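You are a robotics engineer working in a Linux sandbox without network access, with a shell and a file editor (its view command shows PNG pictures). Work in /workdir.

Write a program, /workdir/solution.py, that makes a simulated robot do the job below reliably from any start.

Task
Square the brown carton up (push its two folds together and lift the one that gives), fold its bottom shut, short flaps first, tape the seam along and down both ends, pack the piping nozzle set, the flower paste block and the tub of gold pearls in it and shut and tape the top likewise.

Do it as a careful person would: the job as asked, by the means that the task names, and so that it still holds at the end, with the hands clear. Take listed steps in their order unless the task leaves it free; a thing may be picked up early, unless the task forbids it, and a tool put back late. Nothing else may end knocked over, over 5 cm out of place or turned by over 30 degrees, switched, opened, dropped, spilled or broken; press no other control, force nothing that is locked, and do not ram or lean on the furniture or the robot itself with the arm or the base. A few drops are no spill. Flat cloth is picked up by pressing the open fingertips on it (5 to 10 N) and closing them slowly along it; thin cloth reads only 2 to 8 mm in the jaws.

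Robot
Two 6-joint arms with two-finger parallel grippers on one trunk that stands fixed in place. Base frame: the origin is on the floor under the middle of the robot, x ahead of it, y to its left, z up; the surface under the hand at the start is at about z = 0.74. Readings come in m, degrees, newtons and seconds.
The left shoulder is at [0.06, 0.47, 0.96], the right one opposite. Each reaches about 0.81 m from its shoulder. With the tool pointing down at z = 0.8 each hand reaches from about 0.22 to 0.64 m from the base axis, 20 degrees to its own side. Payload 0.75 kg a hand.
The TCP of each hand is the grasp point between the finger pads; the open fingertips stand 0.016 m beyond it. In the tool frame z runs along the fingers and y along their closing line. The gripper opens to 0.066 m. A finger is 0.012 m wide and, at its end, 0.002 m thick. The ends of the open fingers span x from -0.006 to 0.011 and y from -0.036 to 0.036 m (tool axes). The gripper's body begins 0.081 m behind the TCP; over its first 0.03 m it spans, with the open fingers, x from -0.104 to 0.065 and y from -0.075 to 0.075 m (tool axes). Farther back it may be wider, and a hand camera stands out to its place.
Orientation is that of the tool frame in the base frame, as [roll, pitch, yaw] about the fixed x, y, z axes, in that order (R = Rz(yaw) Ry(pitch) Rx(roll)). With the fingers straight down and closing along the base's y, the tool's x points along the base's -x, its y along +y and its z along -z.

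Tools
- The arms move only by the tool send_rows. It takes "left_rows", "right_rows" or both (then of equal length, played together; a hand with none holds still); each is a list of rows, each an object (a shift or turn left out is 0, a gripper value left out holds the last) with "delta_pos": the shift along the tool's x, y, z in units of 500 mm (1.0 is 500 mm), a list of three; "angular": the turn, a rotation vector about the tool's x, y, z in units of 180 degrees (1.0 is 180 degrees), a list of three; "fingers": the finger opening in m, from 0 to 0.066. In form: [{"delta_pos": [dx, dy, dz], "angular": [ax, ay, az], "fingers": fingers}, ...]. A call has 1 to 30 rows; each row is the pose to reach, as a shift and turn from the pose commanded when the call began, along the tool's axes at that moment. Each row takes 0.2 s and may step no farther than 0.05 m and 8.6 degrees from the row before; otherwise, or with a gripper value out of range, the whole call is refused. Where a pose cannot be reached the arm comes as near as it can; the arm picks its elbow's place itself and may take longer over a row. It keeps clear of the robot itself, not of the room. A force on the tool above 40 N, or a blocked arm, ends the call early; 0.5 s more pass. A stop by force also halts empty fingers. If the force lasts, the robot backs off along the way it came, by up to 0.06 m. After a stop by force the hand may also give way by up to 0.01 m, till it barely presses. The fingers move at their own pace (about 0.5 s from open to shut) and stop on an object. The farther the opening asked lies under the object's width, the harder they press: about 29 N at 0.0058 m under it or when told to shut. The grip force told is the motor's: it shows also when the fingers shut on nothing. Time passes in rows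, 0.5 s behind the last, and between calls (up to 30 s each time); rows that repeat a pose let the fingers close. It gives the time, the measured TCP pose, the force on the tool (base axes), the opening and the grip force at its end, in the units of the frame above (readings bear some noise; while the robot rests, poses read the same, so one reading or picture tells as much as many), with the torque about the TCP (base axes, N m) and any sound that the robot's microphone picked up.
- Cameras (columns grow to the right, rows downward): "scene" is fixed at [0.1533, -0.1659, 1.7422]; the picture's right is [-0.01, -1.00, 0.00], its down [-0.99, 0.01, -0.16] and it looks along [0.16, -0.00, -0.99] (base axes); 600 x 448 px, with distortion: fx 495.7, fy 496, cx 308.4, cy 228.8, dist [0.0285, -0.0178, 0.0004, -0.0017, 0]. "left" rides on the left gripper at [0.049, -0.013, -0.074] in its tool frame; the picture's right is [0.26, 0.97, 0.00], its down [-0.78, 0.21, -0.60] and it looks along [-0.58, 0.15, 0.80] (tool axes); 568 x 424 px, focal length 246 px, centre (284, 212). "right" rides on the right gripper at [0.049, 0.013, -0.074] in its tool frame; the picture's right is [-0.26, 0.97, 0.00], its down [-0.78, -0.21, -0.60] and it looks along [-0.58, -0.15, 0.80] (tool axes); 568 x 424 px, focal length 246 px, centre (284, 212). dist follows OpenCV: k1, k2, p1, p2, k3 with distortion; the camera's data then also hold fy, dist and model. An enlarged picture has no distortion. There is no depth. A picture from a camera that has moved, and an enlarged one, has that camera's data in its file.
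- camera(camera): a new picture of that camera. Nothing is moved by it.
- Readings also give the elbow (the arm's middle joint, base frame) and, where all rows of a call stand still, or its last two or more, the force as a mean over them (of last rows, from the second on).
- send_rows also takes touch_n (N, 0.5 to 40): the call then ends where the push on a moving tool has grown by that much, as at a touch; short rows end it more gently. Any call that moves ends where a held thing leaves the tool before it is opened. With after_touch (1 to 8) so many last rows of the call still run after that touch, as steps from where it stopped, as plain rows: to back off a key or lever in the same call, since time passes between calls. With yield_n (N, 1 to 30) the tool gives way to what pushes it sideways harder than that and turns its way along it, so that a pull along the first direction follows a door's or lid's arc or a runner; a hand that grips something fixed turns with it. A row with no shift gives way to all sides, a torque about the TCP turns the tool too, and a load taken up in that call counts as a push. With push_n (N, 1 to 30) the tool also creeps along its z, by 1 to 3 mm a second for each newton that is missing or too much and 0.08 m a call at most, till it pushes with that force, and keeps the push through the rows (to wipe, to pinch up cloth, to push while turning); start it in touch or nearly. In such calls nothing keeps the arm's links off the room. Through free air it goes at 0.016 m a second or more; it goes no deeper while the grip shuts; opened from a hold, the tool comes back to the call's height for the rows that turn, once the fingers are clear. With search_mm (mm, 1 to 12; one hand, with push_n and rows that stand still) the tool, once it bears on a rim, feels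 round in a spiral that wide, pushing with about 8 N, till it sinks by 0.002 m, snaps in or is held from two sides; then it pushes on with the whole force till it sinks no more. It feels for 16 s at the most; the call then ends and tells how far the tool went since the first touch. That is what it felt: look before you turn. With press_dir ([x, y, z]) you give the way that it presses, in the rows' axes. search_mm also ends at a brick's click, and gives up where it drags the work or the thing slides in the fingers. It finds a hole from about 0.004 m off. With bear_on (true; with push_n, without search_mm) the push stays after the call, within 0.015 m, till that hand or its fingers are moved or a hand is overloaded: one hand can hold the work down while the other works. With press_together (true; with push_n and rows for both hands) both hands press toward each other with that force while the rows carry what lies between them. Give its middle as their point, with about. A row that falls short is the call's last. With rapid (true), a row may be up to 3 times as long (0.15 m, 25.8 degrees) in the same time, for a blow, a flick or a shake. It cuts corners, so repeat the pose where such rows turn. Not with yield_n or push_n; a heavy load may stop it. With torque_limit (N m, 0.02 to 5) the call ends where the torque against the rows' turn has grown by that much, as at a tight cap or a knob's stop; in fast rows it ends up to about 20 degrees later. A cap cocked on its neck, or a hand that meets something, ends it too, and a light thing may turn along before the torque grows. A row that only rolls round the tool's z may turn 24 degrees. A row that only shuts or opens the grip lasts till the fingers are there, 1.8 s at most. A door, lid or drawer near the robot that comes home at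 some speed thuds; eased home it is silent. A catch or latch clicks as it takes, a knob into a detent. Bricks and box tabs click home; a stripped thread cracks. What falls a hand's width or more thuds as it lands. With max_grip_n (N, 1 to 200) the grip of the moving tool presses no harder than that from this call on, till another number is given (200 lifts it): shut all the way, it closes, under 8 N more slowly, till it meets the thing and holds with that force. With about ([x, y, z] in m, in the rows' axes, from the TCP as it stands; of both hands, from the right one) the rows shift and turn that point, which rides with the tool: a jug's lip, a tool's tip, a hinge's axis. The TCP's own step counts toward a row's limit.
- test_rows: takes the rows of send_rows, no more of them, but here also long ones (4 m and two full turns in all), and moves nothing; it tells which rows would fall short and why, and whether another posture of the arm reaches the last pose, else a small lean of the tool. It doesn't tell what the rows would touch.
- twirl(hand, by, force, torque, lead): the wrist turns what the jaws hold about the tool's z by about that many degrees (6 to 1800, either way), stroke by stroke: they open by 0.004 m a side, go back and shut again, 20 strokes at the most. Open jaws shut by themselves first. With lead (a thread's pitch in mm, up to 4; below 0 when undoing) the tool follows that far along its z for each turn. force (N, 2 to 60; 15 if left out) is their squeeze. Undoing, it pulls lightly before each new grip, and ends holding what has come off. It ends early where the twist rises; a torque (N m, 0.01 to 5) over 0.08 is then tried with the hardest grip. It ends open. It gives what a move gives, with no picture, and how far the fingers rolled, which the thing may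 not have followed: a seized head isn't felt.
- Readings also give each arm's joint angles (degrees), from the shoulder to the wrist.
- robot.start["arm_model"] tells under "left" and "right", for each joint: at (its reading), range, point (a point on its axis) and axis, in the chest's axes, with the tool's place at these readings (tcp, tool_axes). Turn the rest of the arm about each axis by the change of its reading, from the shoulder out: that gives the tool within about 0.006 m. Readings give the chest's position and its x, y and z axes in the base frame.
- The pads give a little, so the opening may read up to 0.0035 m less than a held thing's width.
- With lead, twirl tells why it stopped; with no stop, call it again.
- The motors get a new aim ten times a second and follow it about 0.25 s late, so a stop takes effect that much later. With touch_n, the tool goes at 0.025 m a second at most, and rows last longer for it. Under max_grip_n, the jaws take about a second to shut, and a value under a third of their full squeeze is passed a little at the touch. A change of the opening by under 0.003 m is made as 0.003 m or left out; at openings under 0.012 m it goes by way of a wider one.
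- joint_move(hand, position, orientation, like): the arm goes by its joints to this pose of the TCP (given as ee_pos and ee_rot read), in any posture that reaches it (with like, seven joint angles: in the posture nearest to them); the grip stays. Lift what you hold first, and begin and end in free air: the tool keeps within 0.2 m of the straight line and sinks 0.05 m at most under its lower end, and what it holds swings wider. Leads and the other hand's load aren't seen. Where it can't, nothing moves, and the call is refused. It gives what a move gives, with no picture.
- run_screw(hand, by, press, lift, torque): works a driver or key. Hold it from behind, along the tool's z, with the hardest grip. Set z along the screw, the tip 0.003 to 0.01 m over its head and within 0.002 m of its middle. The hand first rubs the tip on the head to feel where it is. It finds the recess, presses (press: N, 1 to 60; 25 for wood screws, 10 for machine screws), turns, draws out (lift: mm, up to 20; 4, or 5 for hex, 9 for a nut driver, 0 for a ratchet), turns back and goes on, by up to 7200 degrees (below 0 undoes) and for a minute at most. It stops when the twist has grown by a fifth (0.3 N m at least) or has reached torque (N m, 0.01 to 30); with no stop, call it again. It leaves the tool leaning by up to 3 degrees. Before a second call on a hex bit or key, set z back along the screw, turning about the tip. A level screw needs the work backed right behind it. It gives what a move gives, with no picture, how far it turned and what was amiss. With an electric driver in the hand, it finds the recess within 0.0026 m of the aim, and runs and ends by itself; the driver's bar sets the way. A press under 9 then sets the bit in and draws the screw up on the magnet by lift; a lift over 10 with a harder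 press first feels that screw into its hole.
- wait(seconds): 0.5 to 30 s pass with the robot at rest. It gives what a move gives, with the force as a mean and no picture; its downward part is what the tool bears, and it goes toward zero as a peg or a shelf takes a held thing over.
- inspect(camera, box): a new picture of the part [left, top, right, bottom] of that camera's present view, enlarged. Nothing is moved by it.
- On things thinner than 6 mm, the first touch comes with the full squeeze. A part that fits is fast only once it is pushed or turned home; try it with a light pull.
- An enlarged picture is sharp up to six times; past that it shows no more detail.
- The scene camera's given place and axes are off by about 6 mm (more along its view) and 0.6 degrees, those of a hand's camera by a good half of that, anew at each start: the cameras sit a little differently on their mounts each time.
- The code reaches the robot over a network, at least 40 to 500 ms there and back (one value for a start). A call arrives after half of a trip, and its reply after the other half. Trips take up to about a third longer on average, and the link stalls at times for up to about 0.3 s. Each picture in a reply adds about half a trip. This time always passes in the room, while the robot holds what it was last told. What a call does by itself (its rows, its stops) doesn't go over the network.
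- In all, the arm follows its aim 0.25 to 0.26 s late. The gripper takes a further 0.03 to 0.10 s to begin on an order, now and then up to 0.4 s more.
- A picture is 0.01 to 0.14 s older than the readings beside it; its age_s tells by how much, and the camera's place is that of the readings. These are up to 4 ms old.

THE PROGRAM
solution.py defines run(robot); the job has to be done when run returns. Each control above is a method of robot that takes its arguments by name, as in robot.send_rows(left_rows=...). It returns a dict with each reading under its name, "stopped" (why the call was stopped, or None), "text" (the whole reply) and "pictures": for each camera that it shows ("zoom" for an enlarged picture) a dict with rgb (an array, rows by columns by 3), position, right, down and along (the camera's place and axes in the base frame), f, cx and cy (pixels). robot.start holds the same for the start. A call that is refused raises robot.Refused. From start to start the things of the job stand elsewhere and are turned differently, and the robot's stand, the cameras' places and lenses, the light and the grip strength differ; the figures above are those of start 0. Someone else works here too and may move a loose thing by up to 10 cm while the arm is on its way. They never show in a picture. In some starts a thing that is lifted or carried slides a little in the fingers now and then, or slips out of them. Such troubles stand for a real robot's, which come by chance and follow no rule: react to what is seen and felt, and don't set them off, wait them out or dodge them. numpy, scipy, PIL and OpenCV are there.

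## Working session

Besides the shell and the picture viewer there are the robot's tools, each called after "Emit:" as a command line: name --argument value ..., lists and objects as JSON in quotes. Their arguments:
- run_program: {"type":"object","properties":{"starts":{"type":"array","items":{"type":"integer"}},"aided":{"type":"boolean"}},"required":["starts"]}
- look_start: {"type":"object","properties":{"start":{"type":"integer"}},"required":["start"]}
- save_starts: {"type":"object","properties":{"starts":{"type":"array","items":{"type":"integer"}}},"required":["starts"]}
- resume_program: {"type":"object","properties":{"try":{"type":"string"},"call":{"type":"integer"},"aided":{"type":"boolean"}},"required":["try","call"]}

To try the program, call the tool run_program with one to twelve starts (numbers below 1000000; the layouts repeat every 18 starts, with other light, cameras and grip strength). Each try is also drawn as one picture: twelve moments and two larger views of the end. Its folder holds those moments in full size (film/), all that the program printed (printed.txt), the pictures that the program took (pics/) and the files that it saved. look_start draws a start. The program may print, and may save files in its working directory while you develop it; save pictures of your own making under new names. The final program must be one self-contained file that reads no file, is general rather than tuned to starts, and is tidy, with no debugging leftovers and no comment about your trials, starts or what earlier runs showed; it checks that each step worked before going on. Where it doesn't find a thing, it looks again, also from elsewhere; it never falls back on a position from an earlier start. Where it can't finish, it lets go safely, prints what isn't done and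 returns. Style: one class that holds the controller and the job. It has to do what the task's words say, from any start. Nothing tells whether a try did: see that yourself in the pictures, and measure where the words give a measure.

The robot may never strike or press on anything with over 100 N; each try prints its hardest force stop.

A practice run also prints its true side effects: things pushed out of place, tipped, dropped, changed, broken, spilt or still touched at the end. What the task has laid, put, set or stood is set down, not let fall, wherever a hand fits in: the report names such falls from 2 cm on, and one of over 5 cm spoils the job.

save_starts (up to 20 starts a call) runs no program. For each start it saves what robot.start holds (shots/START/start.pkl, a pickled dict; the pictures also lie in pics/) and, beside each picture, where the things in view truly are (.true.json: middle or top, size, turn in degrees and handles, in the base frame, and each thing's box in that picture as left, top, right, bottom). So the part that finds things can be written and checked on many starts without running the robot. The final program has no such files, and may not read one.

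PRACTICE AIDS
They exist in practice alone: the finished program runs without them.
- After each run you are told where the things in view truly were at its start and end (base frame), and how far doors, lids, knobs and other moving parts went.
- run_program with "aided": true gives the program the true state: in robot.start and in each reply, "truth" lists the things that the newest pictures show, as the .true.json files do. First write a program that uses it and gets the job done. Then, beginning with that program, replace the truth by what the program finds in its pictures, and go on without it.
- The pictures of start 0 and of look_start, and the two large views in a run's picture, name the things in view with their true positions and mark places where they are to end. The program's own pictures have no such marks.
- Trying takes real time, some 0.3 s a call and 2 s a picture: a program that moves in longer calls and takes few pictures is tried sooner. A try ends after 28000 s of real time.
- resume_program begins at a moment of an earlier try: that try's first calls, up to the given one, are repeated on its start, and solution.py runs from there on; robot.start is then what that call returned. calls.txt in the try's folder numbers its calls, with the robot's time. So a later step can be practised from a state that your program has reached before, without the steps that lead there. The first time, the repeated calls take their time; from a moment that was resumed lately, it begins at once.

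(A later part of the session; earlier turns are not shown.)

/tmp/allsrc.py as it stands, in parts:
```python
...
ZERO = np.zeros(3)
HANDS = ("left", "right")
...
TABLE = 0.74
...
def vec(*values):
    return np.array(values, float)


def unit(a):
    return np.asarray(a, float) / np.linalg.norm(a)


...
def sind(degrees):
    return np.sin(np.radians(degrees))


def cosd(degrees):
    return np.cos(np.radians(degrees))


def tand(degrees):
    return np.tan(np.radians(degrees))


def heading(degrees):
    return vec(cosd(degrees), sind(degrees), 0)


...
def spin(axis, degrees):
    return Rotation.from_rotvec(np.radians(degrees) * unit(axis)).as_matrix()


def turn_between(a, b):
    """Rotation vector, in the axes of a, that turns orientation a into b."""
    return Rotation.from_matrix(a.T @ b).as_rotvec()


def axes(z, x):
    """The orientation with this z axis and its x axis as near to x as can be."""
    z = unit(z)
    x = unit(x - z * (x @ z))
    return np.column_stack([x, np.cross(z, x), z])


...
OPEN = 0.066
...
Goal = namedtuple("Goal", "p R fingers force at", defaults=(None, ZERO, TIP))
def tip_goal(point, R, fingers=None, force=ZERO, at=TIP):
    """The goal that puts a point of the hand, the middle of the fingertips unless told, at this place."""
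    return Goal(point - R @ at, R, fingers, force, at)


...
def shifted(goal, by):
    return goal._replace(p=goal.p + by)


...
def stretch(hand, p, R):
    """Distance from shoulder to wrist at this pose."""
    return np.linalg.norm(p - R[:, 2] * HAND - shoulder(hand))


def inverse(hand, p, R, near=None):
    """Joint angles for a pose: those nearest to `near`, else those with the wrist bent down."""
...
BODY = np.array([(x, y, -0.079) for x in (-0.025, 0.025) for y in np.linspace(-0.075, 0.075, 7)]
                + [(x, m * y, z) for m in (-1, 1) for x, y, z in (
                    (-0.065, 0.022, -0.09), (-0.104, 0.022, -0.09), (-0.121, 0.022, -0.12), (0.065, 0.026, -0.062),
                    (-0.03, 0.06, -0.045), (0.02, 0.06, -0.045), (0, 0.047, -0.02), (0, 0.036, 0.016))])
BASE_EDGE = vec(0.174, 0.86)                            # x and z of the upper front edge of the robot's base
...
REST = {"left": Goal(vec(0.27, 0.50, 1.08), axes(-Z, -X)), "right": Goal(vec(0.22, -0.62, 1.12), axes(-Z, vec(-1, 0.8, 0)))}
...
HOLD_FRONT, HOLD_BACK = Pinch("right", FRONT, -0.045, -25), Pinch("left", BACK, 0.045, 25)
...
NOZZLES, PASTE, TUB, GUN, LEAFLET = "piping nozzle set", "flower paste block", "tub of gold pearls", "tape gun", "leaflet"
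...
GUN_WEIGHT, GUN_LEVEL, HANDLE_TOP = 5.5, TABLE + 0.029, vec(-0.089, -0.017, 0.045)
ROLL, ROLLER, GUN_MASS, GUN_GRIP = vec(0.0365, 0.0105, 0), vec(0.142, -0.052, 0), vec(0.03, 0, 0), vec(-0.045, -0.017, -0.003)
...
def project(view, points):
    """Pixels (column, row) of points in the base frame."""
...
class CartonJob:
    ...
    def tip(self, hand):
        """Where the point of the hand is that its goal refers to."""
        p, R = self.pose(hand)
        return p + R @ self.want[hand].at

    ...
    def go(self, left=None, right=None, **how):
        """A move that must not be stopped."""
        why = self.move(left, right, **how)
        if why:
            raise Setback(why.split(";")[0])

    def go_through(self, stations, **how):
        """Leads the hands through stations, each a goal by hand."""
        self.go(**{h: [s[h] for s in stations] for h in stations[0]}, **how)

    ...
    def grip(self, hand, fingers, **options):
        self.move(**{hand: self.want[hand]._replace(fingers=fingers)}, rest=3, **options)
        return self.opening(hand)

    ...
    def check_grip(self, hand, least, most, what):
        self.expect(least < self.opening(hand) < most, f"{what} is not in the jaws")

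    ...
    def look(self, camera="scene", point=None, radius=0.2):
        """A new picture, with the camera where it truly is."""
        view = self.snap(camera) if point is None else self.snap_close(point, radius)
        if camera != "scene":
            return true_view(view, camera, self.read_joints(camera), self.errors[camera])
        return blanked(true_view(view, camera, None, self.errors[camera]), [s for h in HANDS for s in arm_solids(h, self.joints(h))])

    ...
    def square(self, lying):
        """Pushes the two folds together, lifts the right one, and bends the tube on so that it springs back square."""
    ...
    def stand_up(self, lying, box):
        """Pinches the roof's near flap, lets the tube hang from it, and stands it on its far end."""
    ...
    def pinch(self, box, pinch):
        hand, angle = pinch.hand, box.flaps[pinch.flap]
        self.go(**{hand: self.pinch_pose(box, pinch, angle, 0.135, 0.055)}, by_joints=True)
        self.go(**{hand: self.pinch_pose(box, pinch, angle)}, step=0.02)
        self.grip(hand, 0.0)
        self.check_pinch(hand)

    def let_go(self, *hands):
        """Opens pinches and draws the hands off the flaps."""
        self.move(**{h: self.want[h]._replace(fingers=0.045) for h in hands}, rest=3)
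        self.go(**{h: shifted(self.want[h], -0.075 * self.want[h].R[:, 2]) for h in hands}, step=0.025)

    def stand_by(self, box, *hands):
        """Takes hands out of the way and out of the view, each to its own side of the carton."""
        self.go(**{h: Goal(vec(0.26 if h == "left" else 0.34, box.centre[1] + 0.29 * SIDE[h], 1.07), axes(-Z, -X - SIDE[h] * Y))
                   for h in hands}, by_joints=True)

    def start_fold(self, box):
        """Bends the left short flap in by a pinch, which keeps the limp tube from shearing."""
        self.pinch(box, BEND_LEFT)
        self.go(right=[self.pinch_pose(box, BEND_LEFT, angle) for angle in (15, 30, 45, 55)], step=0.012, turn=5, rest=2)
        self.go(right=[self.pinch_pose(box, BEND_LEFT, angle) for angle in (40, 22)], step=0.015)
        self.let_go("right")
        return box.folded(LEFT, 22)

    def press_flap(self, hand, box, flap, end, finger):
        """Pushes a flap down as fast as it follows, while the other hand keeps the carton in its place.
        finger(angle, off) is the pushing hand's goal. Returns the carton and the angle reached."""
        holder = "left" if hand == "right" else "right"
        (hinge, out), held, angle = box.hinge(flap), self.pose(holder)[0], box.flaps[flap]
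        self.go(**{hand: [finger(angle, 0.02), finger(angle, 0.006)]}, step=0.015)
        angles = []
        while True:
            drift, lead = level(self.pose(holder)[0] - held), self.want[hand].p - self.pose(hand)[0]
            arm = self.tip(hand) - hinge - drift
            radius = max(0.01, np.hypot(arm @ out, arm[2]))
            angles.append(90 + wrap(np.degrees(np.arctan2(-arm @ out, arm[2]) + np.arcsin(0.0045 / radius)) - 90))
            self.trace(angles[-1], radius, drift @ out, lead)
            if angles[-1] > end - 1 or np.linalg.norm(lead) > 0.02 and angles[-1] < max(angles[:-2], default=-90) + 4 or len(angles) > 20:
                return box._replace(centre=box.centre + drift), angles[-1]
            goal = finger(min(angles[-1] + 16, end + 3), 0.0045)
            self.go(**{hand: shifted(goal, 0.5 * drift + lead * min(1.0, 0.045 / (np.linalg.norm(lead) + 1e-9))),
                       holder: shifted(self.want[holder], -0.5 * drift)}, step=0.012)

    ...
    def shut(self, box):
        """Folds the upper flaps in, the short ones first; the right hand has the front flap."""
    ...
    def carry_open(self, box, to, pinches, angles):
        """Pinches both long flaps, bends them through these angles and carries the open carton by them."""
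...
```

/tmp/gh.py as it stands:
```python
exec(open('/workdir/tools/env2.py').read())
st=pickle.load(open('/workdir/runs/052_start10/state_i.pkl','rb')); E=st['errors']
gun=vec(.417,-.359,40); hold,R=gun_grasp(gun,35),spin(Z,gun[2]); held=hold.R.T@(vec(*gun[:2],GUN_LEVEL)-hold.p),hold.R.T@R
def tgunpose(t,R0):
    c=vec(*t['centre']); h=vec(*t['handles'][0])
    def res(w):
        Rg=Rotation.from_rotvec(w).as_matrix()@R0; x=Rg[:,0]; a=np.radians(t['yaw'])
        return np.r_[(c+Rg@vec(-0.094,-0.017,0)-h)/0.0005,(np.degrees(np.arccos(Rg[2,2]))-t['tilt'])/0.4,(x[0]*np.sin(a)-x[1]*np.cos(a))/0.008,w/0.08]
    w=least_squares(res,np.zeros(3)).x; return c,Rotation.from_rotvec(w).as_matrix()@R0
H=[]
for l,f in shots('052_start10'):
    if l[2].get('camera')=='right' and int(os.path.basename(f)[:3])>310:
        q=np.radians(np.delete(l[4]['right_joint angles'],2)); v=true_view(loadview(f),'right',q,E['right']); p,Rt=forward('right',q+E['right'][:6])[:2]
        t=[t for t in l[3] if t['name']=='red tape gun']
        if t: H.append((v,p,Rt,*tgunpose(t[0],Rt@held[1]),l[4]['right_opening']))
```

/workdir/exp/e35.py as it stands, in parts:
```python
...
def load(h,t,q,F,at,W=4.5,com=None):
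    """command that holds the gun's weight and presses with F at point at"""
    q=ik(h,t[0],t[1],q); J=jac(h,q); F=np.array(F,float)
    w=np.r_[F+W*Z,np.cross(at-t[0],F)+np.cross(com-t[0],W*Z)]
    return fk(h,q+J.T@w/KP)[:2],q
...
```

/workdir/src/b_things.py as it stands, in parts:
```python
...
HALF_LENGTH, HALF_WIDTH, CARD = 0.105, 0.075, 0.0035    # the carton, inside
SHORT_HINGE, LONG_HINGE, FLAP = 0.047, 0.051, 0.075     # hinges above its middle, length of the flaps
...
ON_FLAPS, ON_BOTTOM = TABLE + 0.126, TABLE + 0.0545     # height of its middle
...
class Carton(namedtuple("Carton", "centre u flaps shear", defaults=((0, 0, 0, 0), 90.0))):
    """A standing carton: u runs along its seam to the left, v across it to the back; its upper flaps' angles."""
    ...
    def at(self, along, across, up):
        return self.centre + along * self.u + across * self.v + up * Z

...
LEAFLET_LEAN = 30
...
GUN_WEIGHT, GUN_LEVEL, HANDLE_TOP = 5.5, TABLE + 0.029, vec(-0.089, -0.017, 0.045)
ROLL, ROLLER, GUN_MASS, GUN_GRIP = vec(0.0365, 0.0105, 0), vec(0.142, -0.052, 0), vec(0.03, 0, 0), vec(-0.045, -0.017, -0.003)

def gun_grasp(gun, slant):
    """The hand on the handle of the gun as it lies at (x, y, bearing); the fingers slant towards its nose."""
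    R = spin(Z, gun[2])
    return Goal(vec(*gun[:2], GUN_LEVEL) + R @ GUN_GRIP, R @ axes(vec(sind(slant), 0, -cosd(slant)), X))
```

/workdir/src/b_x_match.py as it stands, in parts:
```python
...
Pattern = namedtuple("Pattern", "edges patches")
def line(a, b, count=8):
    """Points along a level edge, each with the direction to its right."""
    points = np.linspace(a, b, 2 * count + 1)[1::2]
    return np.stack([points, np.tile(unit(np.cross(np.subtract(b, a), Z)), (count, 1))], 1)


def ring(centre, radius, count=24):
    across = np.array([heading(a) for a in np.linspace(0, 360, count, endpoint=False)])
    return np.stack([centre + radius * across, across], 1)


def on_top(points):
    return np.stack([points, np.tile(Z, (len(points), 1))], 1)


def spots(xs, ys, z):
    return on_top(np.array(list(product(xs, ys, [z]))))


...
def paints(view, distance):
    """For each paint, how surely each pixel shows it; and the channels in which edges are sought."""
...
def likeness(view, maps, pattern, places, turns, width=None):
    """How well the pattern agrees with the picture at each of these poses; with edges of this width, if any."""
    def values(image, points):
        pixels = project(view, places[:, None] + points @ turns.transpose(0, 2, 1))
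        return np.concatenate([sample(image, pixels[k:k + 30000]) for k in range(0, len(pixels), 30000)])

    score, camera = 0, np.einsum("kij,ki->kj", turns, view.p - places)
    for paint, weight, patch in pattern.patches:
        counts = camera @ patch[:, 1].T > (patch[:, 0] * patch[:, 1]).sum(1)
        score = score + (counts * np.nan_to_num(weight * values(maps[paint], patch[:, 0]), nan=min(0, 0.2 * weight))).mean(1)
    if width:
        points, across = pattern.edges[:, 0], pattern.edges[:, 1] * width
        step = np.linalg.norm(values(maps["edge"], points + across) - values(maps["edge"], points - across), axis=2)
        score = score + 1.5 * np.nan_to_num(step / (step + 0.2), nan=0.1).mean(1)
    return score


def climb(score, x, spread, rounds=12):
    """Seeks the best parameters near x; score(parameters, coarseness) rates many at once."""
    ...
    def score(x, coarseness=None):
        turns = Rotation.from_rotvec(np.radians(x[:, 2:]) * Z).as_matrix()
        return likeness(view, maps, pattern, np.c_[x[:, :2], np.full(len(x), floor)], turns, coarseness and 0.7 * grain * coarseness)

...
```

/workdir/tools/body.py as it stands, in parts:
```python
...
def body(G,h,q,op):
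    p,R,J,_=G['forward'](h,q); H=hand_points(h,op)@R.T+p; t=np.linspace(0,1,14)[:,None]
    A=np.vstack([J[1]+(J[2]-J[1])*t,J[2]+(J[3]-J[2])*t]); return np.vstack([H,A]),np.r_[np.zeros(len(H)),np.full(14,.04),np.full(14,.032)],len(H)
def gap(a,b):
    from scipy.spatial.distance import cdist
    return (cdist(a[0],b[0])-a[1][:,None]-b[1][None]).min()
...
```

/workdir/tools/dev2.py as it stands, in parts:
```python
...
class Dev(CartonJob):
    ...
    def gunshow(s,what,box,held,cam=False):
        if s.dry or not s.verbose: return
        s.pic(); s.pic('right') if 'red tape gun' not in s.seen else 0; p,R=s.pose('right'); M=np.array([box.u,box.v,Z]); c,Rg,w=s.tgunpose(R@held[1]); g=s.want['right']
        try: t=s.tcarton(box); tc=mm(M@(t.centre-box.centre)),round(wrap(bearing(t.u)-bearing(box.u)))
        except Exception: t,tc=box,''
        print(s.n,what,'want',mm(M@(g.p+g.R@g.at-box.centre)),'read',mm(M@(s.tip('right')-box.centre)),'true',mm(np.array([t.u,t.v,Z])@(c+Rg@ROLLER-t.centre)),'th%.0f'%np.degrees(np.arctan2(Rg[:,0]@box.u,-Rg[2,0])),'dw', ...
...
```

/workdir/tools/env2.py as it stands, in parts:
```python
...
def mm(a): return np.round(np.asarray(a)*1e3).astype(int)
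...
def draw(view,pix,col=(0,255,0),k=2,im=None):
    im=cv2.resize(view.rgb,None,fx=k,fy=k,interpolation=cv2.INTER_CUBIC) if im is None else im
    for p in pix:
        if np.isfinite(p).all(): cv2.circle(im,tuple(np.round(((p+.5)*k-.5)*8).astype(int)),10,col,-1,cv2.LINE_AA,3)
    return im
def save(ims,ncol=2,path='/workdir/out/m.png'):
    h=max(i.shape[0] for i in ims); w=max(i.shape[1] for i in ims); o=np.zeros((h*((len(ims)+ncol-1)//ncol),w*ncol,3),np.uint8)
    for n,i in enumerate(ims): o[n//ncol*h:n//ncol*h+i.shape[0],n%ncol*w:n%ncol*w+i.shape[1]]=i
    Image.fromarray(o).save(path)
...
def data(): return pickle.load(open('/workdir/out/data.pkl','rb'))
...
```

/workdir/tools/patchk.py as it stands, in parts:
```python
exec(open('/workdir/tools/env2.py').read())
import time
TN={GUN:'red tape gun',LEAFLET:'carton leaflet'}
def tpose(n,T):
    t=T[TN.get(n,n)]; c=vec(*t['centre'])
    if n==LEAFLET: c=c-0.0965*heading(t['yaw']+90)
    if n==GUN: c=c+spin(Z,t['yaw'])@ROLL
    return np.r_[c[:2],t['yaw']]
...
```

View /workdir/out/m.png

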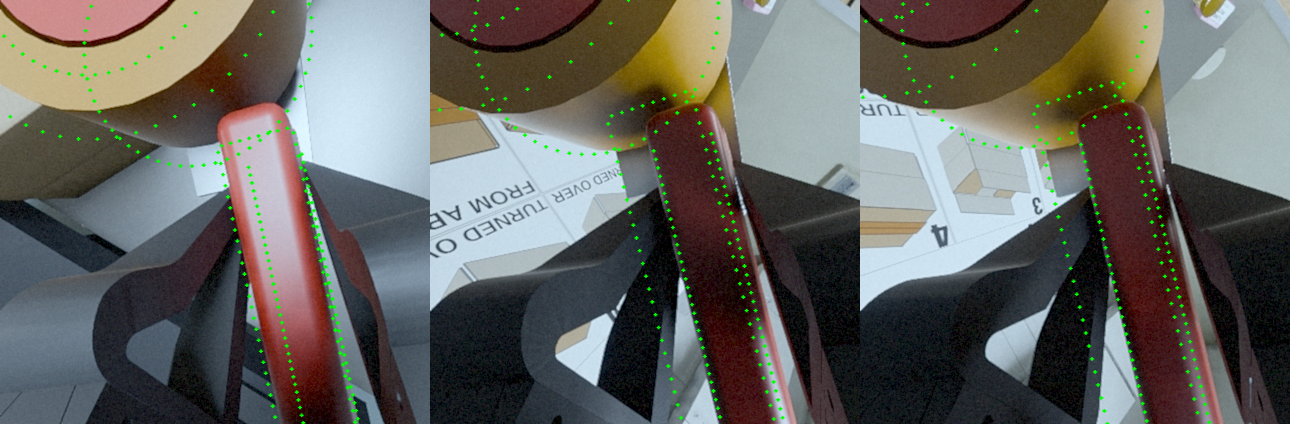

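```bash
cd /workdir && cat >> src/b_x_match.py <<'E'


def held_pattern():
    """What the hand's camera sees of the gun in the jaws: the near side of the roll, and the handle."""
    top, (x, y, z) = ROLL + 0.026 * Z, HANDLE_TOP - (GUN_LEVEL - TABLE) * Z
    rim, hub, foot = (ring(*r, 72) for r in ((top, 0.054), (top, 0.0375), (top - 0.05 * Z, 0.054)))
    left, right = line((x + 0.06, y + 0.0102, z - 0.001), (x, y + 0.0102, z - 0.001), 16), line((x, y - 0.011, z - 0.004), (x + 0.06, y - 0.011, z - 0.004), 16)
    end = line((x + 0.0645, y - 0.007, z - 0.0015), (x + 0.0645, y + 0.007, z - 0.0015), 6)
    face, core = on_top(ring(top, 0.046, 72)[31:48, 0]), on_top(ring(top, 0.033, 72)[34:45, 0])
    return Pattern(np.vstack([rim[30:48], hub[32:46], foot[30:40], left, right, end]), [
        ("red", 0.3, core), ("red", -0.3, face), ("gold", 0.3, face), ("red", 0.5, spots(np.linspace(x, x + 0.06, 10), (y - 0.006, y + 0.006), z))])


def fit_held(view, place, R):
    """The pose of the gun in the jaws, near the one expected, and how like it that looks."""
    maps, pattern, spread = paints(view, 0.1), held_pattern(), vec(0.03, 0.09, 0.05, 0.004, 0.002, 0.004)

    def poses(x):
        turns = R @ Rotation.from_rotvec(x[:, :3]).as_matrix()
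        return place + (GUN_GRIP + x[:, 3:]) @ R.T - turns @ GUN_GRIP, turns

    x, quality = climb(lambda x, coarseness: likeness(view, maps, pattern, *poses(x), 0.004 * coarseness ** 1.3) - 0.004 * np.square(x / spread).sum(1),
                       np.zeros(6), spread, 24)
    return *(a[0] for a in poses(x[None])), quality
E
cat /tmp/gh.py > /tmp/gh2.py; cat >> /tmp/gh2.py <<'E'
ims=[]
for k,(v,p,Rt,c,Rg,o) in enumerate(H):
    c0,R0=p+Rt@held[0],Rt@held[1]; out=[]
    for pert in (np.zeros(3),vec(0,-.14,0),vec(0,.1,.08)):
        Rp=R0@Rotation.from_rotvec(pert).as_matrix(); c1,R1,q=fit_held(v,c0+R0@GUN_GRIP-Rp@GUN_GRIP,Rp)
        out+= [np.round(np.degrees(turn_between(R0,R1))),mm(R0.T@(c1+R1@ROLLER-c0-R0@ROLLER)),'%.1f'%q]
        if k in(0,2,7) and not pert.any(): ims.append(draw(v._replace(rgb=(255*(v.rgb/255.)**.6).astype(np.uint8)),project(v,c1+held_pattern().edges[:,0]@R1.T),k=1)[:,:430])
    print('true',np.round(np.degrees(turn_between(R0,Rg))),mm(R0.T@(c+Rg@ROLLER-c0-R0@ROLLER)),'o%.1f'%(o*1e3),'fit',*out)
save(ims,3)
E
python3 /tmp/gh2.py
```

```text
true [ 0.  1. -0.] [-1 -1 -2] o21.8 fit [-0. -1. -1.] [ 6 -2  1] 2.0 [-0. -1. -0.] [ 6 -2  1] 2.0 [-0. -1. -0.] [ 6 -2  0] 2.0
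true [0. 1. 0.] [6 3 7] o21.8 fit [0. 1. 0.] [10  0 -6] 1.6 [ 1. -0.  1.] [10  2 -4] 1.6 [ 2. -0.  1.] [11  4 -6] 1.5
true [1. 1. 2.] [7 9 5] o21.8 fit [ 2. -0.  3.] [11  7 -6] 1.6 [2. 0. 3.] [11  7 -5] 1.6 [2. 0. 3.] [11  7 -6] 1.6
true [2. 1. 1.] [8 3 5] o22.1 fit [0. 1. 2.] [12  2 -9] 1.7 [0. 1. 2.] [12  2 -8] 1.7 [1. 1. 2.] [13  3 -9] 1.7
true [1. 1. 1.] [9 8 5] o21.8 fit [1. 1. 2.] [11  7 -8] 1.6 [1. 1. 2.] [11  7 -8] 1.6 [1. 1. 2.] [11  7 -8] 1.6
true [3. 1. 2.] [11  8  2] o21.8 fit [0. 6. 1.] [ -1   1 -28] 1.5 [ 1. -0.  1.] [12  2 -2] 1.6 [-1.  9.  2.] [  0   5 -38] 1.6
true [-7. -1. 11.] [16 46 11] o25.3 fit [ -2. -10.   9.] [13 35 26] 1.7 [ -0. -14.   6.] [ 5 20 41] 1.6 [-2.  0. 15.] [18 55 -6] 1.8
true [-0.  2.  0.] [18  7 -1] o21.8 fit [ 0. 14. -1.] [ -4  -2 -52] 1.4 [-2. -8. -2.] [ 4 -6 28] 1.4 [-2. 16.  0.] [ -6  -1 -59] 1.4
true [1. 3. 4.] [20 19 -2] o22.7 fit [0. 2. 5.] [ 18  15 -10] 1.6 [1. 2. 5.] [ 18  18 -10] 1.7 [-0. 10.  1.] [  0   1 -43] 1.3
true [-2. -0.  8.] [19 34  9] o24.0 fit [0. 5. 5.] [  4  17 -26] 1.5 [  3. -10.   4.] [ 6 11 32] 1.6 [-0.  5.  5.] [  4  17 -26] 1.5
```

View /workdir/out/m.png

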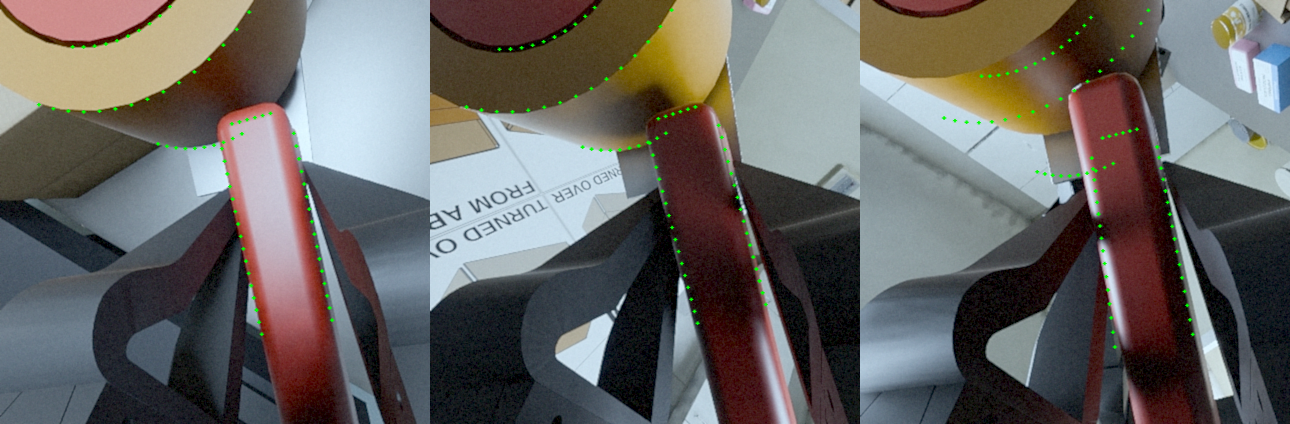

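```bash
cd /workdir && python3 - <<'E'
p='/workdir/src/b_x_match.py'; s=open(p).read()
s=s.replace('''("red", 0.5, spots(np.linspace(x, x + 0.06, 10), (y - 0.006, y + 0.006), z))])''','''("red", 0.5, spots(np.linspace(x, x + 0.061, 10), (y - 0.007, y + 0.007), z)),
        ("red", 0.3, spots((x + 0.062,), (y - 0.005, y, y + 0.005), z)), ("red", -0.4, spots((x + 0.069, x + 0.073), (y - 0.005, y, y + 0.005), z))])''')
s=s.replace('''    x, quality = climb(lambda x, coarseness: likeness(view, maps, pattern, *poses(x), 0.004 * coarseness ** 1.3) - 0.004 * np.square(x / spread).sum(1),
                       np.zeros(6), spread, 24)
''','''    def score(x, coarseness):
        return likeness(view, maps, pattern, *poses(x), 0.004 * coarseness ** 1.3) - 0.01 * np.square(x / spread).sum(1)

    seeds = [vec(0, sag, 0, slide, 0, 0) for sag in (0, 0.14) for slide in (-0.003, 0.005, 0.013)]
    x, quality = max((climb(score, seed, 0.6 * spread, 16) for seed in seeds), key=lambda found: found[1])
''').replace("vec(0.03, 0.09, 0.05, 0.004, 0.002, 0.004)","vec(0.03, 0.09, 0.06, 0.007, 0.002, 0.004)").replace("step / (step + 0.2), nan=0.1)","step / (step + 0.2), nan=0.3)")
open(p,'w').write(s)
E
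time python3 /tmp/gh2.py
```

```text
true [ 0.  1. -0.] [-1 -1 -2] o21.8 fit [0. 0. 0.] [ 9  2 -3] 1.9 [ 0. -0.  0.] [ 9  2 -3] 1.9 [0. 0. 1.] [ 9  3 -5] 1.9
true [0. 1. 0.] [6 3 7] o21.8 fit [-0.  1.  1.] [10  0 -6] 2.0 [-1.  1.  1.] [10  0 -5] 2.0 [-0.  1.  1.] [11  0 -6] 2.0
true [1. 1. 2.] [7 9 5] o21.8 fit [0. 0. 3.] [11  8 -6] 1.9 [ 0. -1.  2.] [10  5 -2] 1.9 [1. 0. 3.] [12 10 -7] 1.9
true [2. 1. 1.] [8 3 5] o22.1 fit [1. 1. 2.] [12  2 -9] 2.0 [1. 0. 2.] [12  2 -8] 2.0 [1. 1. 2.] [ 13   3 -11] 2.0
true [1. 1. 1.] [9 8 5] o21.8 fit [0. 0. 2.] [10  4 -4] 2.0 [-0.  0.  1.] [10  3 -5] 1.9 [1. 1. 2.] [11  7 -8] 1.9
true [3. 1. 2.] [11  8  2] o21.8 fit [ 1. -0.  1.] [12  2 -2] 2.0 [ 1. -0.  1.] [12  2 -2] 2.0 [1. 2. 3.] [ 15   7 -14] 2.1
true [-7. -1. 11.] [16 46 11] o25.3 fit [-2. -2. 12.] [14 44  7] 2.0 [-3. -3. 12.] [14 43  8] 2.0 [-2.  0. 14.] [17 50 -4] 2.0
true [-0.  2.  0.] [18  7 -1] o21.8 fit [-0.  3.  2.] [ 18   6 -14] 1.7 [-0. -8.  2.] [16  6 25] 1.6 [-0.  3.  2.] [ 19   7 -13] 1.7
true [1. 3. 4.] [20 19 -2] o22.7 fit [-1.  2.  4.] [18 14 -7] 1.7 [ 1. -4.  4.] [15 15 10] 1.6 [1. 2. 5.] [ 18  17 -11] 1.7
true [-2. -0.  8.] [19 34  9] o24.0 fit [ 0. -0. 10.] [21 36 -2] 2.0 [-0. -1. 10.] [21 36 -1] 2.0 [ 0. -0. 11.] [21 37 -3] 2.1
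real	0m18.894s
user	0m18.824s
sys	0m0.216s
```

```bash
cd /workdir
cat tools/body.py; cat > /tmp/lay.py <<'E'
__name__='x'; exec(open('/workdir/tools/patchk.py').read())
for d in data():
    if d['run']>'s':
        T=d['truth']; o=d['run']
        for n in (LEAFLET,):
            o+=' L'+(str(np.round(tpose(n,T)*[1e3,1e3,1]).astype(int)) if TN[n] in T else '-')
        t=T.get('red tape gun'); o+=' G'+(str(np.round(np.r_[t['centre'][:2],t['yaw']]*[1e3,1e3,1]).astype(int)) if t else '-')
        t=T.get('brown carton'); o+=' C'+(str(np.round(np.r_[t['centre'][:2],t['yaw']]*[1e3,1e3,1]).astype(int)) if t else '-')
        print(o)
E
python3 /tmp/lay.py
```

```text
import numpy as np
def _box(x,y,z,d=12):
    g=[np.linspace(a,b,max(2,int((b-a)/d)+1)) for a,b in(x,y,z)]; P=np.stack(np.meshgrid(*g,indexing='ij'),-1)
    m=np.ones(P.shape[:3],bool); m[1:-1,1:-1,1:-1]=False; return P[m]/1e3
def hand_points(h,op):
    c=-13 if h=='left' else 13; o=op*500
    P=[_box((-25,25),(-75,75),(-100,-73)),_box((-104,-65),(-22,22),(-125,-90)),_box((-121,-80),(-22,22),(-140,-118)),_box((-70,-20),(-15,15),(-135,-105)),_box((42,65),(c-13,c+13),(-88,-62)),_box((20,45),(-10,10),(-100,-82)),_box((-22,22),(-28,28),(-200,-100))]
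    for s in(1,-1):
        for z,hx,t in((16,6,3),(0,8,7),(-20,16,14),(-40,28,26),(-60,30,27)):
            P.append(np.array([[x,s*(o+y),z] for x in(-hx,0,hx) for y in(0,t)])/1e3)
    return np.vstack(P)
def body(G,h,q,op):
    p,R,J,_=G['forward'](h,q); H=hand_points(h,op)@R.T+p; t=np.linspace(0,1,14)[:,None]
    A=np.vstack([J[1]+(J[2]-J[1])*t,J[2]+(J[3]-J[2])*t]); return np.vstack([H,A]),np.r_[np.zeros(len(H)),np.full(14,.04),np.full(14,.032)],len(H)
def gap(a,b):
    from scipy.spatial.distance import cdist
    return (cdist(a[0],b[0])-a[1][:,None]-b[1][None]).min()
def plate(a):
    P,r,n=a; P,r=np.vstack([P[:n],P[n+8:]]),np.r_[r[:n],r[n+8:]]
    return (np.hypot(np.maximum(P[:,0]-0.174,0),np.maximum(P[:,2]-0.86,0))-r).min()
s0 L[ 544 -225  -90] G[ 345 -545   10] C[ 320 -150  -90]
s1 L[ 602 -221  -87] G[ 387 -444    2] C[361 -90 -87]
s2 L[ 609 -172  -99] G[ 406 -515    4] C[ 411 -183 -121]
s3 L- G[ 427 -450   13] C[ 396 -130  -75]
s4 L[ 586 -135  -96] G[ 415 -482   -2] C[361 -96 -90]
s5 L[ 544 -125  -90] G- C[320 -50 -90]
s6 L[ 663 -153  -79] G[ 456 -496   16] C-
s7 L[ 700 -209  -79] G[ 502 -554   14] C-
s8 L[ 483 -121  -92] G[ 335 -440    1] C[ 318  -72 -119]
s9 L[ 605 -303  -89] G[ 393 -547   13] C[ 395 -206 -121]
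s10 L[612 -65 -92] G[ 389 -362   20] C[ 352  -18 -100]
s11 L[ 544 -175  -90] G[ 345 -495   10] C[ 320 -100  -90]
s12 L[ 534 -133  -91] G[ 349 -373   22] C[ 346  -27 -103]
s13 L[ 630 -258  -85] G[ 429 -577   14] C-
s14 L[ 609 -221 -101] G[ 374 -508   23] C[ 357 -128  -79]
s15 L[642 -40 -94] G[ 421 -368   25] C[429   9 -82]
s16 L- G- C-
s17 L[ 544 -175  -90] G[ 345 -495   10] C[ 320 -100  -90]
```

```bash
cd /workdir && cat > src/h_tape.py <<'E'

    # ------------------------------------------------------------ the tape

    def take_handle(self, gun, slant):
        """Grips the handle of the gun that lies at about this place. Returns where it lay."""
        for _ in range(3):
            self.go(right=shifted(gun_grasp(gun, slant), 0.085 * Z)._replace(fingers=OPEN), by_joints=True, rest=1)
            self.settle("right")
            guess, gun = gun, self.spot_gun(gun)
            if np.abs(gun - guess)[:2].max() < 0.02:
                break
        self.go(right=[shifted(gun_grasp(gun, slant), 0.045 * Z)._replace(fingers=0.05), gun_grasp(gun, slant)], step=0.015)
        self.grip("right", 0.0)
        self.check_handle()
        return gun

    def check_handle(self):
        self.check_grip("right", 0.017, 0.029, "the tape gun's handle")

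    def leave_handle(self):
        self.load["right"] = (0.0, ZERO)
        self.grip("right", OPEN)
        self.go(right=Goal(self.want["right"].p + 0.085 * Z, self.want["right"].R))

    def drag_gun(self, gun, to):
        """Slides the gun over the table by its handle. Returns where it lay."""
        gun = self.take_handle(gun, None)
        self.go(right=[gun_grasp(gun + k * (to - gun), None) for k in (0.25, 0.5, 0.75, 1)], step=0.012, turn=4, rest=1)
        self.check_handle()
        self.leave_handle()
        return gun

    def take_gun(self, gun):
        """Lifts the gun. Returns its place and axes in the tool's."""
        gun = self.take_handle(gun, 35)
        hold = gun_grasp(gun, 35)
        held = hold.R.T @ (vec(*gun[:2], GUN_LEVEL) - hold.p), hold.R.T @ spin(Z, gun[2])
        self.load["right"] = (GUN_WEIGHT, held[0] + held[1] @ GUN_MASS)
        self.go(right=shifted(hold, 0.03 * Z), step=0.008, rest=2)
        self.check_handle()
        self.go(right=shifted(hold, 0.24 * Z - 0.04 * X), step=0.02)
        self.check_handle()
        return held

    def gauge_gun(self, held):
        """How the gun sits in the jaws now."""
        view, (p, R) = self.look("right"), self.pose("right")
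        place, turn, quality = fit_held(view, p + R @ held[0], R @ held[1])
        self.note_gun(held, (R.T @ (place - p), R.T @ turn), quality)
        return (R.T @ (place - p), R.T @ turn) if quality > 1.5 else held

    def put_gun(self, gun, held):
        def over(held, up):
            R = spin(Z, gun[2]) @ held[1].T
            return Goal(vec(*gun[:2], GUN_LEVEL + up) - R @ held[0], R)

        self.go(right=shifted(over(held, 0.22), -0.04 * X), by_joints=True)
        self.go(right=over(held, 0.06), step=0.02)
        down = over(self.gauge_gun(held), 0)
        self.go(right=[down, down._replace(force=-GUN_WEIGHT * Z, at=self.load["right"][1])], step=0.008, rest=1)
        self.want["right"] = down
        self.leave_handle()

    def bear(self, hand, goal, most=0.014):
        """Presses with the goal's force. Returns how far beyond the goal the surface was found."""
        way, beyond = unit(goal.force), 0.0
        for _ in range(3):
            self.go(**{hand: shifted(goal, beyond * way)}, step=0.006, rest=1)
            found = np.clip((self.tip(hand) - goal.p - goal.R @ goal.at) @ way, -most, most)
            if abs(found - beyond) < 0.002:
                break
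            beyond = found
        return found

    def hold_down(self, box, beside):
        """The left hand's press on the shut flaps: astride the seam, or beside it on the back flap."""
        if beside:
            return tip_goal(box.at(0.05, 0.056, 0.0545), axes(-Z - box.v * tand(38) - box.u * tand(20), box.u), 0.0, -14 * Z)
        return tip_goal(box.at(0.05, 0, 0.0545), axes(-Z - box.u * tand(30), box.u), OPEN, -14 * Z)

    def run_tape(self, box, held):
        """Rolls tape up the right wall, along the seam and down the left wall, and cuts it there.
        Returns how the gun sits in the jaws."""
        def roller(along, up, tilt, push=0.0, press=0.0):
            nose, back = box.u * sind(tilt) - Z * cosd(tilt), -box.u * cosd(tilt) - Z * sind(tilt)
            R = np.column_stack([nose, back, np.cross(nose, back)]) @ held[1].T
            return tip_goal(box.at(along, 0, up), R, None, push * box.u - press * Z, held[0] + held[1] @ ROLLER)

        def place():
            return (self.tip("right") - box.centre) @ np.column_stack([box.u, Z])

        wall, top = HALF_LENGTH + CARD + 0.011, LONG_HINGE + CARD + 0.011
        self.go(right=roller(-0.14, 0.09, 22), by_joints=True, turn=6)
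        self.go(right=roller(-wall - 0.02, 0.03, 28), step=0.015)
        self.check_handle()
        held = self.gauge_gun(held)
        self.go(right=roller(-wall - 0.015, 0.006, 28), step=0.015, rest=1)
        self.settle("right")
        self.heard = ""
        first = -wall + self.bear("right", roller(-wall, 0.006, 28, 5.5))
        self.gunshow("wall %.0f" % (first * 1e3), box, held)
        self.go(right=roller(first, top - 0.018, 29, 6), step=0.006)
        climbing = place()[0]
        for up in np.arange(top - 0.008, top + 0.045, 0.006):
            self.go(right=roller(first, up, 30, 6), step=0.006)
            self.gunshow("up", box, held)
            if place()[0] > climbing + 0.011:
                break
        along, top = place()
        self.expect(along > climbing + 0.011, "the roller does not get over the edge")
        self.go(right=[roller(along + 0.002, top, 29, 3), roller(along + 0.004, top - 0.006, 26, 2.5, 8)], step=0.006, rest=1)
        self.gunshow("top %.0f" % (top * 1e3), box, held)
        self.expect(place()[1] > LONG_HINGE - 0.004, "the roller slid off the edge")
        along = max(-0.04, place()[0] + 0.008)
        self.go(right=roller(along, place()[1], 10, 2, 8.5), step=0.008)
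        self.go(right=roller(along, place()[1], 10, 0, 8.5))
        beside = self.hold_down(box, True)
        self.go(left=[Goal(self.want["left"].p + 0.02 * Z, self.want["left"].R), shifted(beside._replace(force=ZERO), 0.025 * Z)], step=0.02)
        self.go(left=beside, step=0.01)
        self.gunshow("mid", box, held)
        for along, tilt in ((0.005, 0), (0.04, -9), (0.075, -16), (0.097, -20)):
            self.go(right=roller(along, place()[1], tilt, 2, 8), step=0.009)
        self.gunshow("on", box, held)
        self.go(right=[roller(0.097, place()[1], -25, 0, 3), roller(0.097, place()[1], -52, 0, 3)], turn=5)
        self.gunshow("end", box, held)
        top = place()[1]
        self.go(right=roller(wall, top, -54, 1, 2), step=0.007)
        for along in np.arange(wall + 0.008, wall + 0.05, 0.007):
            self.go(right=roller(along, top - 0.018, -55), step=0.007)
            self.gunshow("over", box, held)
            if place()[1] < top - 0.011:
                break
        self.go(right=roller(along + 0.003, top - 0.028, -55), step=0.007)
        last = wall - self.bear("right", roller(wall, top - 0.028, -55, -5.5), 0.025)
        self.gunshow("last %.0f" % (last * 1e3), box, held)
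        self.go(right=roller(last, top - 0.056, -55, -5.5), step=0.007)
        self.gunshow("down", box, held)
        down, self.heard = place()[1] < top - 0.03, ""
        for tilt in (-44, -36, -28):
            self.go(right=roller(last, top - 0.056, tilt, -5), turn=3)
            if "snap" in self.heard:
                break
        self.gunshow("cut", box, held)
        cut = "snap" in self.heard
        self.go(right=[roller(0.145, 0.01, -30), roller(0.15, 0.1, -25), roller(0.05, 0.15, -15), roller(-0.1, 0.15, 5)], step=0.022)
        self.expect(down and cut, "the tape was not laid down the far end and cut")
        return held
E
python3 - <<'E'
p='/workdir/src/b_things.py'; s=open(p).read()
a=s.index('def gun_grasp')
s=s[:a]+'''GUN_BODY = np.array([c + r * heading(a) + z * Z for c, r in ((ROLL, 0.054), (ROLLER, 0.012), (vec(-0.142, -0.017, 0), 0.011))
                     for a in range(0, 360, 30) for z in (-0.028, 0.028)])


def gun_grasp(gun, slant):
    """The hand on the handle of the gun as it lies at (x, y, bearing): upright, to drag it, or with the
    camera towards its nose and the fingers slanting that way, which keeps it from sagging when lifted."""
    R = spin(Z, gun[2])
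    return Goal(vec(*gun[:2], GUN_LEVEL) + R @ GUN_GRIP, R @ (axes(-Z, -X) if slant is None else axes(vec(sind(slant), 0, -cosd(slant)), X)))


def leaflet_gap(leaflet, points):
    """How far points stay from the leaflet, whose foot has its middle at (x, y, bearing)."""
    x, y, z = ((points - vec(*leaflet[:2], TABLE)) @ spin(Z, leaflet[2])).T
    return np.max([z * sind(LEAFLET_LEAN) - y * cosd(LEAFLET_LEAN), np.abs(x) - 0.21, z - 0.265], 0).min()
'''
open(p,'w').write(s)
E
cat > tools/harn.py <<'E'
"""exec after env2: kinematic harness, margins per step"""
exec(open('/workdir/tools/body.py').read())
import types
class H(CartonJob):
    def __init__(s,leaf=None):
        s.errors={"scene":np.zeros(6),"left":np.zeros(12),"right":np.zeros(12)}; s.want=dict(REST); s.model={h:inverse(h,*REST[h][:2]) for h in HANDS}
        s.load={h:(0.,ZERO) for h in HANDS}; s.slack=set(); s.m={}; s.heard=''; s.trim={h:np.zeros(6) for h in HANDS}; s.leaflet=leaf; s.op={h:0.066 for h in HANDS}; s.held=None; s.arms=False
    def pose(s,h): return s.want[h][:2]
    def call(s,*a,**k): pass
    def settle(s,*a,**k): pass
    def expect(s,*a): pass
    def opening(s,h): return 0.01
    def find_carton(s,g): return g
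    def spot_gun(s,g): return g
    def gauge_gun(s,h): return h
    def take_gun(s,g):
        hold=gun_grasp(g,35); s.held=hold.R.T@(vec(*g[:2],GUN_LEVEL)-hold.p),hold.R.T@spin(Z,g[2]); return CartonJob.take_gun(s,g)
    def show(s,*a): pass
    trace=gunshow=note=note_gun=show
    def put(s,k,v):
        if v<s.m.get(k,(1e9,))[0]:
            f=sys._getframe(2)
            while f.f_code.co_name in('play','move','go','go_through','grip','bear','press_flap'): f=f.f_back
            s.m[k]=(v,f.f_code.co_name+':%d'%f.f_lineno)
    def play(s,rows,opt):
        for n,(leg,row) in enumerate(rows):
            for h,(g,q) in row.items():
                s.want[h],s.model[h]=g,q; d=np.degrees(q); c=h[0]
                if g.fingers is not None: s.op[h]=g.fingers
                s.put(c+'reach',(0.575-stretch(h,g.p,g.R))*1e3); s.put(c+'q5',min(d[4]-12,124-d[4])); s.put(c+'roll',172-np.abs(d[[3,5]]).max())
                P=g.p+BODY@g.R.T
                if h=='right' and s.load[h][0]>3: P=np.vstack([P,g.p+(s.held[0]+GUN_BODY@s.held[1].T)@g.R.T])
                s.put(c+'plate',1e3*np.linalg.norm(np.maximum(P[:,::2]-BASE_EDGE,0),axis=1).min())
                if s.leaflet is not None: s.put(c+'leaf',1e3*leaflet_gap(s.leaflet,P))
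            if s.arms and n%2==0: s.put('arms',1e3*gap(*[body(globals(),h,s.model[h],s.op[h]) for h in HANDS]))
    def out(s,lim=15):
        o=' '.join(f'{k}{v:.0f}@{w}' for k,(v,w) in s.m.items() if v<(lim if k[1:] in('plate','leaf') or k=='arms' else 0)); s.m={}; return o
def U(g): return heading(g+90)
E
cat > /tmp/h1.py <<'E'
exec(open('/workdir/tools/env2.py').read()); exec(open('/workdir/tools/harn.py').read())
gun=vec(.42,-.44,27)
for lev in (ON_BOTTOM,ON_FLAPS):
  for cx in (.325,.35):
    for cy in (-.06,-.10,-.14):
      o=[]
      for g in (35,42,50,58):
        b=H(vec(.483,-.121,-92)); box=Carton(vec(cx,cy,lev),U(g),(90,)*4); b.go(left=b.hold_down(box,False),by_joints=True); b.m={}
        held=b.take_gun(gun); b.run_tape(box,held); b.put_gun(gun,held); m=b.m
        o.append('g%d R%3.0f q5%3.0f ro%3.0f P%3.0f L%3.0f lR%3.0f'%(g,m['rreach'][0],m['rq5'][0],m['rroll'][0],m['rplate'][0],m['rleaf'][0],m['lreach'][0]))
      print('top' if lev<.8 else 'bot',cx,'%.2f'%cy,' | '.join(o))
print(m)
E
python3 /tmp/h1.py
```

```text
top 0.325 -0.06 g35 R-49 q5  5 ro 51 P 36 L 19 lR 80 | g42 R-11 q5  8 ro 51 P 23 L -2 lR104 | g50 R 35 q5  9 ro 51 P 10 L-23 lR111 | g58 R 84 q5 10 ro 51 P  1 L-39 lR 98
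top 0.325 -0.10 g35 R-10 q5  7 ro 51 P 36 L 18 lR 52 | g42 R 28 q5  8 ro 51 P 23 L -3 lR 75 | g50 R 74 q5  9 ro 51 P 10 L-24 lR 74 | g58 R 97 q5 10 ro 51 P  1 L-40 lR 60
top 0.325 -0.14 g35 R 29 q5  8 ro 51 P 36 L 16 lR 22 | g42 R 66 q5  9 ro 51 P 23 L -3 lR 45 | g50 R111 q5 10 ro 51 P 10 L-25 lR 36 | g58 R102 q5 10 ro 51 P  1 L-42 lR 22
top 0.35 -0.06 g35 R-47 q5  6 ro 51 P 47 L -3 lR 62 | g42 R -7 q5  8 ro 51 P 46 L-24 lR 86 | g50 R 40 q5 10 ro 51 P 34 L-44 lR102 | g58 R 67 q5 10 ro 51 P 26 L-61 lR 91
top 0.35 -0.10 g35 R -8 q5  7 ro 51 P 47 L -4 lR 35 | g42 R 32 q5  9 ro 51 P 46 L-25 lR 58 | g50 R 79 q5 10 ro 51 P 34 L-45 lR 66 | g58 R 74 q5 10 ro 51 P 26 L-62 lR 53
top 0.35 -0.14 g35 R 32 q5  8 ro 51 P 47 L  3 lR  6 | g42 R 70 q5  9 ro 51 P 46 L-19 lR 29 | g50 R117 q5 10 ro 51 P 34 L-44 lR 29 | g58 R 79 q5  9 ro 51 P 26 L-63 lR 16
bot 0.325 -0.06 g35 R-66 q5 10 ro 51 P 40 L 30 lR 64 | g42 R-29 q5 10 ro 51 P 28 L 30 lR 87 | g50 R 16 q5 10 ro 51 P 17 L 13 lR 91 | g58 R 58 q5 10 ro 51 P 10 L -3 lR 79
bot 0.325 -0.10 g35 R-28 q5 10 ro 51 P 40 L 30 lR 37 | g42 R  9 q5 10 ro 51 P 28 L 30 lR 59 | g50 R 52 q5 10 ro 51 P 17 L 12 lR 55 | g58 R 65 q5 10 ro 51 P 10 L -5 lR 42
bot 0.325 -0.14 g35 R 10 q5 10 ro 51 P 40 L 30 lR  8 | g42 R 46 q5 10 ro 51 P 28 L 30 lR 29 | g50 R 88 q5 10 ro 51 P 17 L 11 lR 19 | g58 R 70 q5 10 ro 51 P 10 L -6 lR  5
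bot 0.35 -0.06 g35 R-64 q5 10 ro 51 P 47 L 30 lR 46 | g42 R-25 q5 10 ro 51 P 47 L 12 lR 69 | g50 R 20 q5 10 ro 51 P 40 L -9 lR 83 | g58 R 37 q5 10 ro 51 P 31 L-25 lR 71
bot 0.35 -0.10 g35 R-26 q5 10 ro 51 P 47 L 30 lR 20 | g42 R 12 q5 10 ro 51 P 47 L 11 lR 43 | g50 R 57 q5 10 ro 51 P 40 L-10 lR 47 | g58 R 44 q5 10 ro 51 P 31 L-26 lR 36
bot 0.35 -0.14 g35 R 12 q5 10 ro 51 P 47 L 30 lR -8 | g42 R 49 q5 10 ro 51 P 47 L 10 lR 14 | g50 R 86 q5 10 ro 51 P 40 L-11 lR 11 | g58 R 48 q5 10 ro 51 P 31 L-28 lR -1
{'rreach': (np.float64(48.010828817218524), 'run_tape:1380'), 'rq5': (np.float64(10.253969277583014), 'leave_handle:1298'), 'rroll': (np.float64(50.641266990060956), 'take_gun:1316'), 'rplate': (np.float64(31.037211929918207), 'run_tape:1420'), 'rleaf': (np.float64(-27.528111837662614), 'run_tape:1372'), 'lreach': (np.float64(-0.8650021431590993), 'run_tape:1393'), 'lq5': (np.float64(34.38624361117091), 'run_tape:1394'), 'lroll': (np.float64(124.8683100648889), 'run_tape:1393'), 'lplate': (np.float64(108.14297186826609), 'run_tape:1393'), 'lleaf': (np.float64(163.84032248473645), 'run_tape:1394')}
```

```bash
cd /workdir && cat > /tmp/h2.py <<'E'
exec(open('/workdir/tools/env2.py').read()); exec(open('/workdir/tools/harn.py').read())
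for foot,cx,cy,g in ((.483,.32,-.11,35),(.483,.32,-.11,41),(.544,.337,-.094,39),(.593,.35,-.08,43),(.70,.38,-.08,43),(.70,.38,-.05,50)):
  for lev in (ON_FLAPS,ON_BOTTOM):
    b=H(vec(foot,-.121,-90)); b.arms=True; box=Carton(vec(cx,cy,lev),U(g)); b.stand_by(box,*HANDS); b.m={}; o=[]
    if lev>.82:
        b.stand_up(vec(max(.325,foot-.273),-.04,90,87),box); o.append('SU '+b.out()); b.stand_by(box,'left')
        box=b.start_fold(box); b.stand_by(box,'right'); o.append('SF '+b.out()); b.pinch(box,HOLD_FRONT)
    else:
        b.carry_open(Carton(vec(cx,.05,lev),U(50),(-30,0,-30,0)),box,(HOLD_BACK,HOLD_FRONT),(-15,0,8,0)); o.append('CO '+b.out()); b.let_go('left'); b.stand_by(box,'left')
    b.shut(box); o.append('SH '+b.out())
    print(foot,cx,cy,g,'top' if lev<.82 else 'bot',' | '.join(o))
E
python3 /tmp/h2.py
```

```text
0.483 0.32 -0.11 35 bot SU lreach-13@stand_up:1165 lplate8@stand_up:1161 | SF  | SH lreach-2@fold_short:1238
0.483 0.32 -0.11 35 top CO  | SH 
0.483 0.32 -0.11 41 bot SU lreach-4@stand_up:1165 lplate8@stand_up:1161 | SF  | SH lreach-1@fold_short:1238
0.483 0.32 -0.11 41 top CO  | SH 
0.544 0.337 -0.094 39 bot SU lreach-4@stand_up:1165 lplate8@stand_up:1161 | SF  | SH 
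0.544 0.337 -0.094 39 top CO  | SH 
0.593 0.35 -0.08 43 bot SU lplate8@stand_up:1161 | SF  | SH 
0.593 0.35 -0.08 43 top CO  | SH 
0.7 0.38 -0.08 43 bot SU lreach-11@stand_up:1165 | SF  | SH lreach-2@fold_short:1238
0.7 0.38 -0.08 43 top CO  | SH 
0.7 0.38 -0.05 50 bot SU  | SF  | SH 
0.7 0.38 -0.05 50 top CO  | SH 
```

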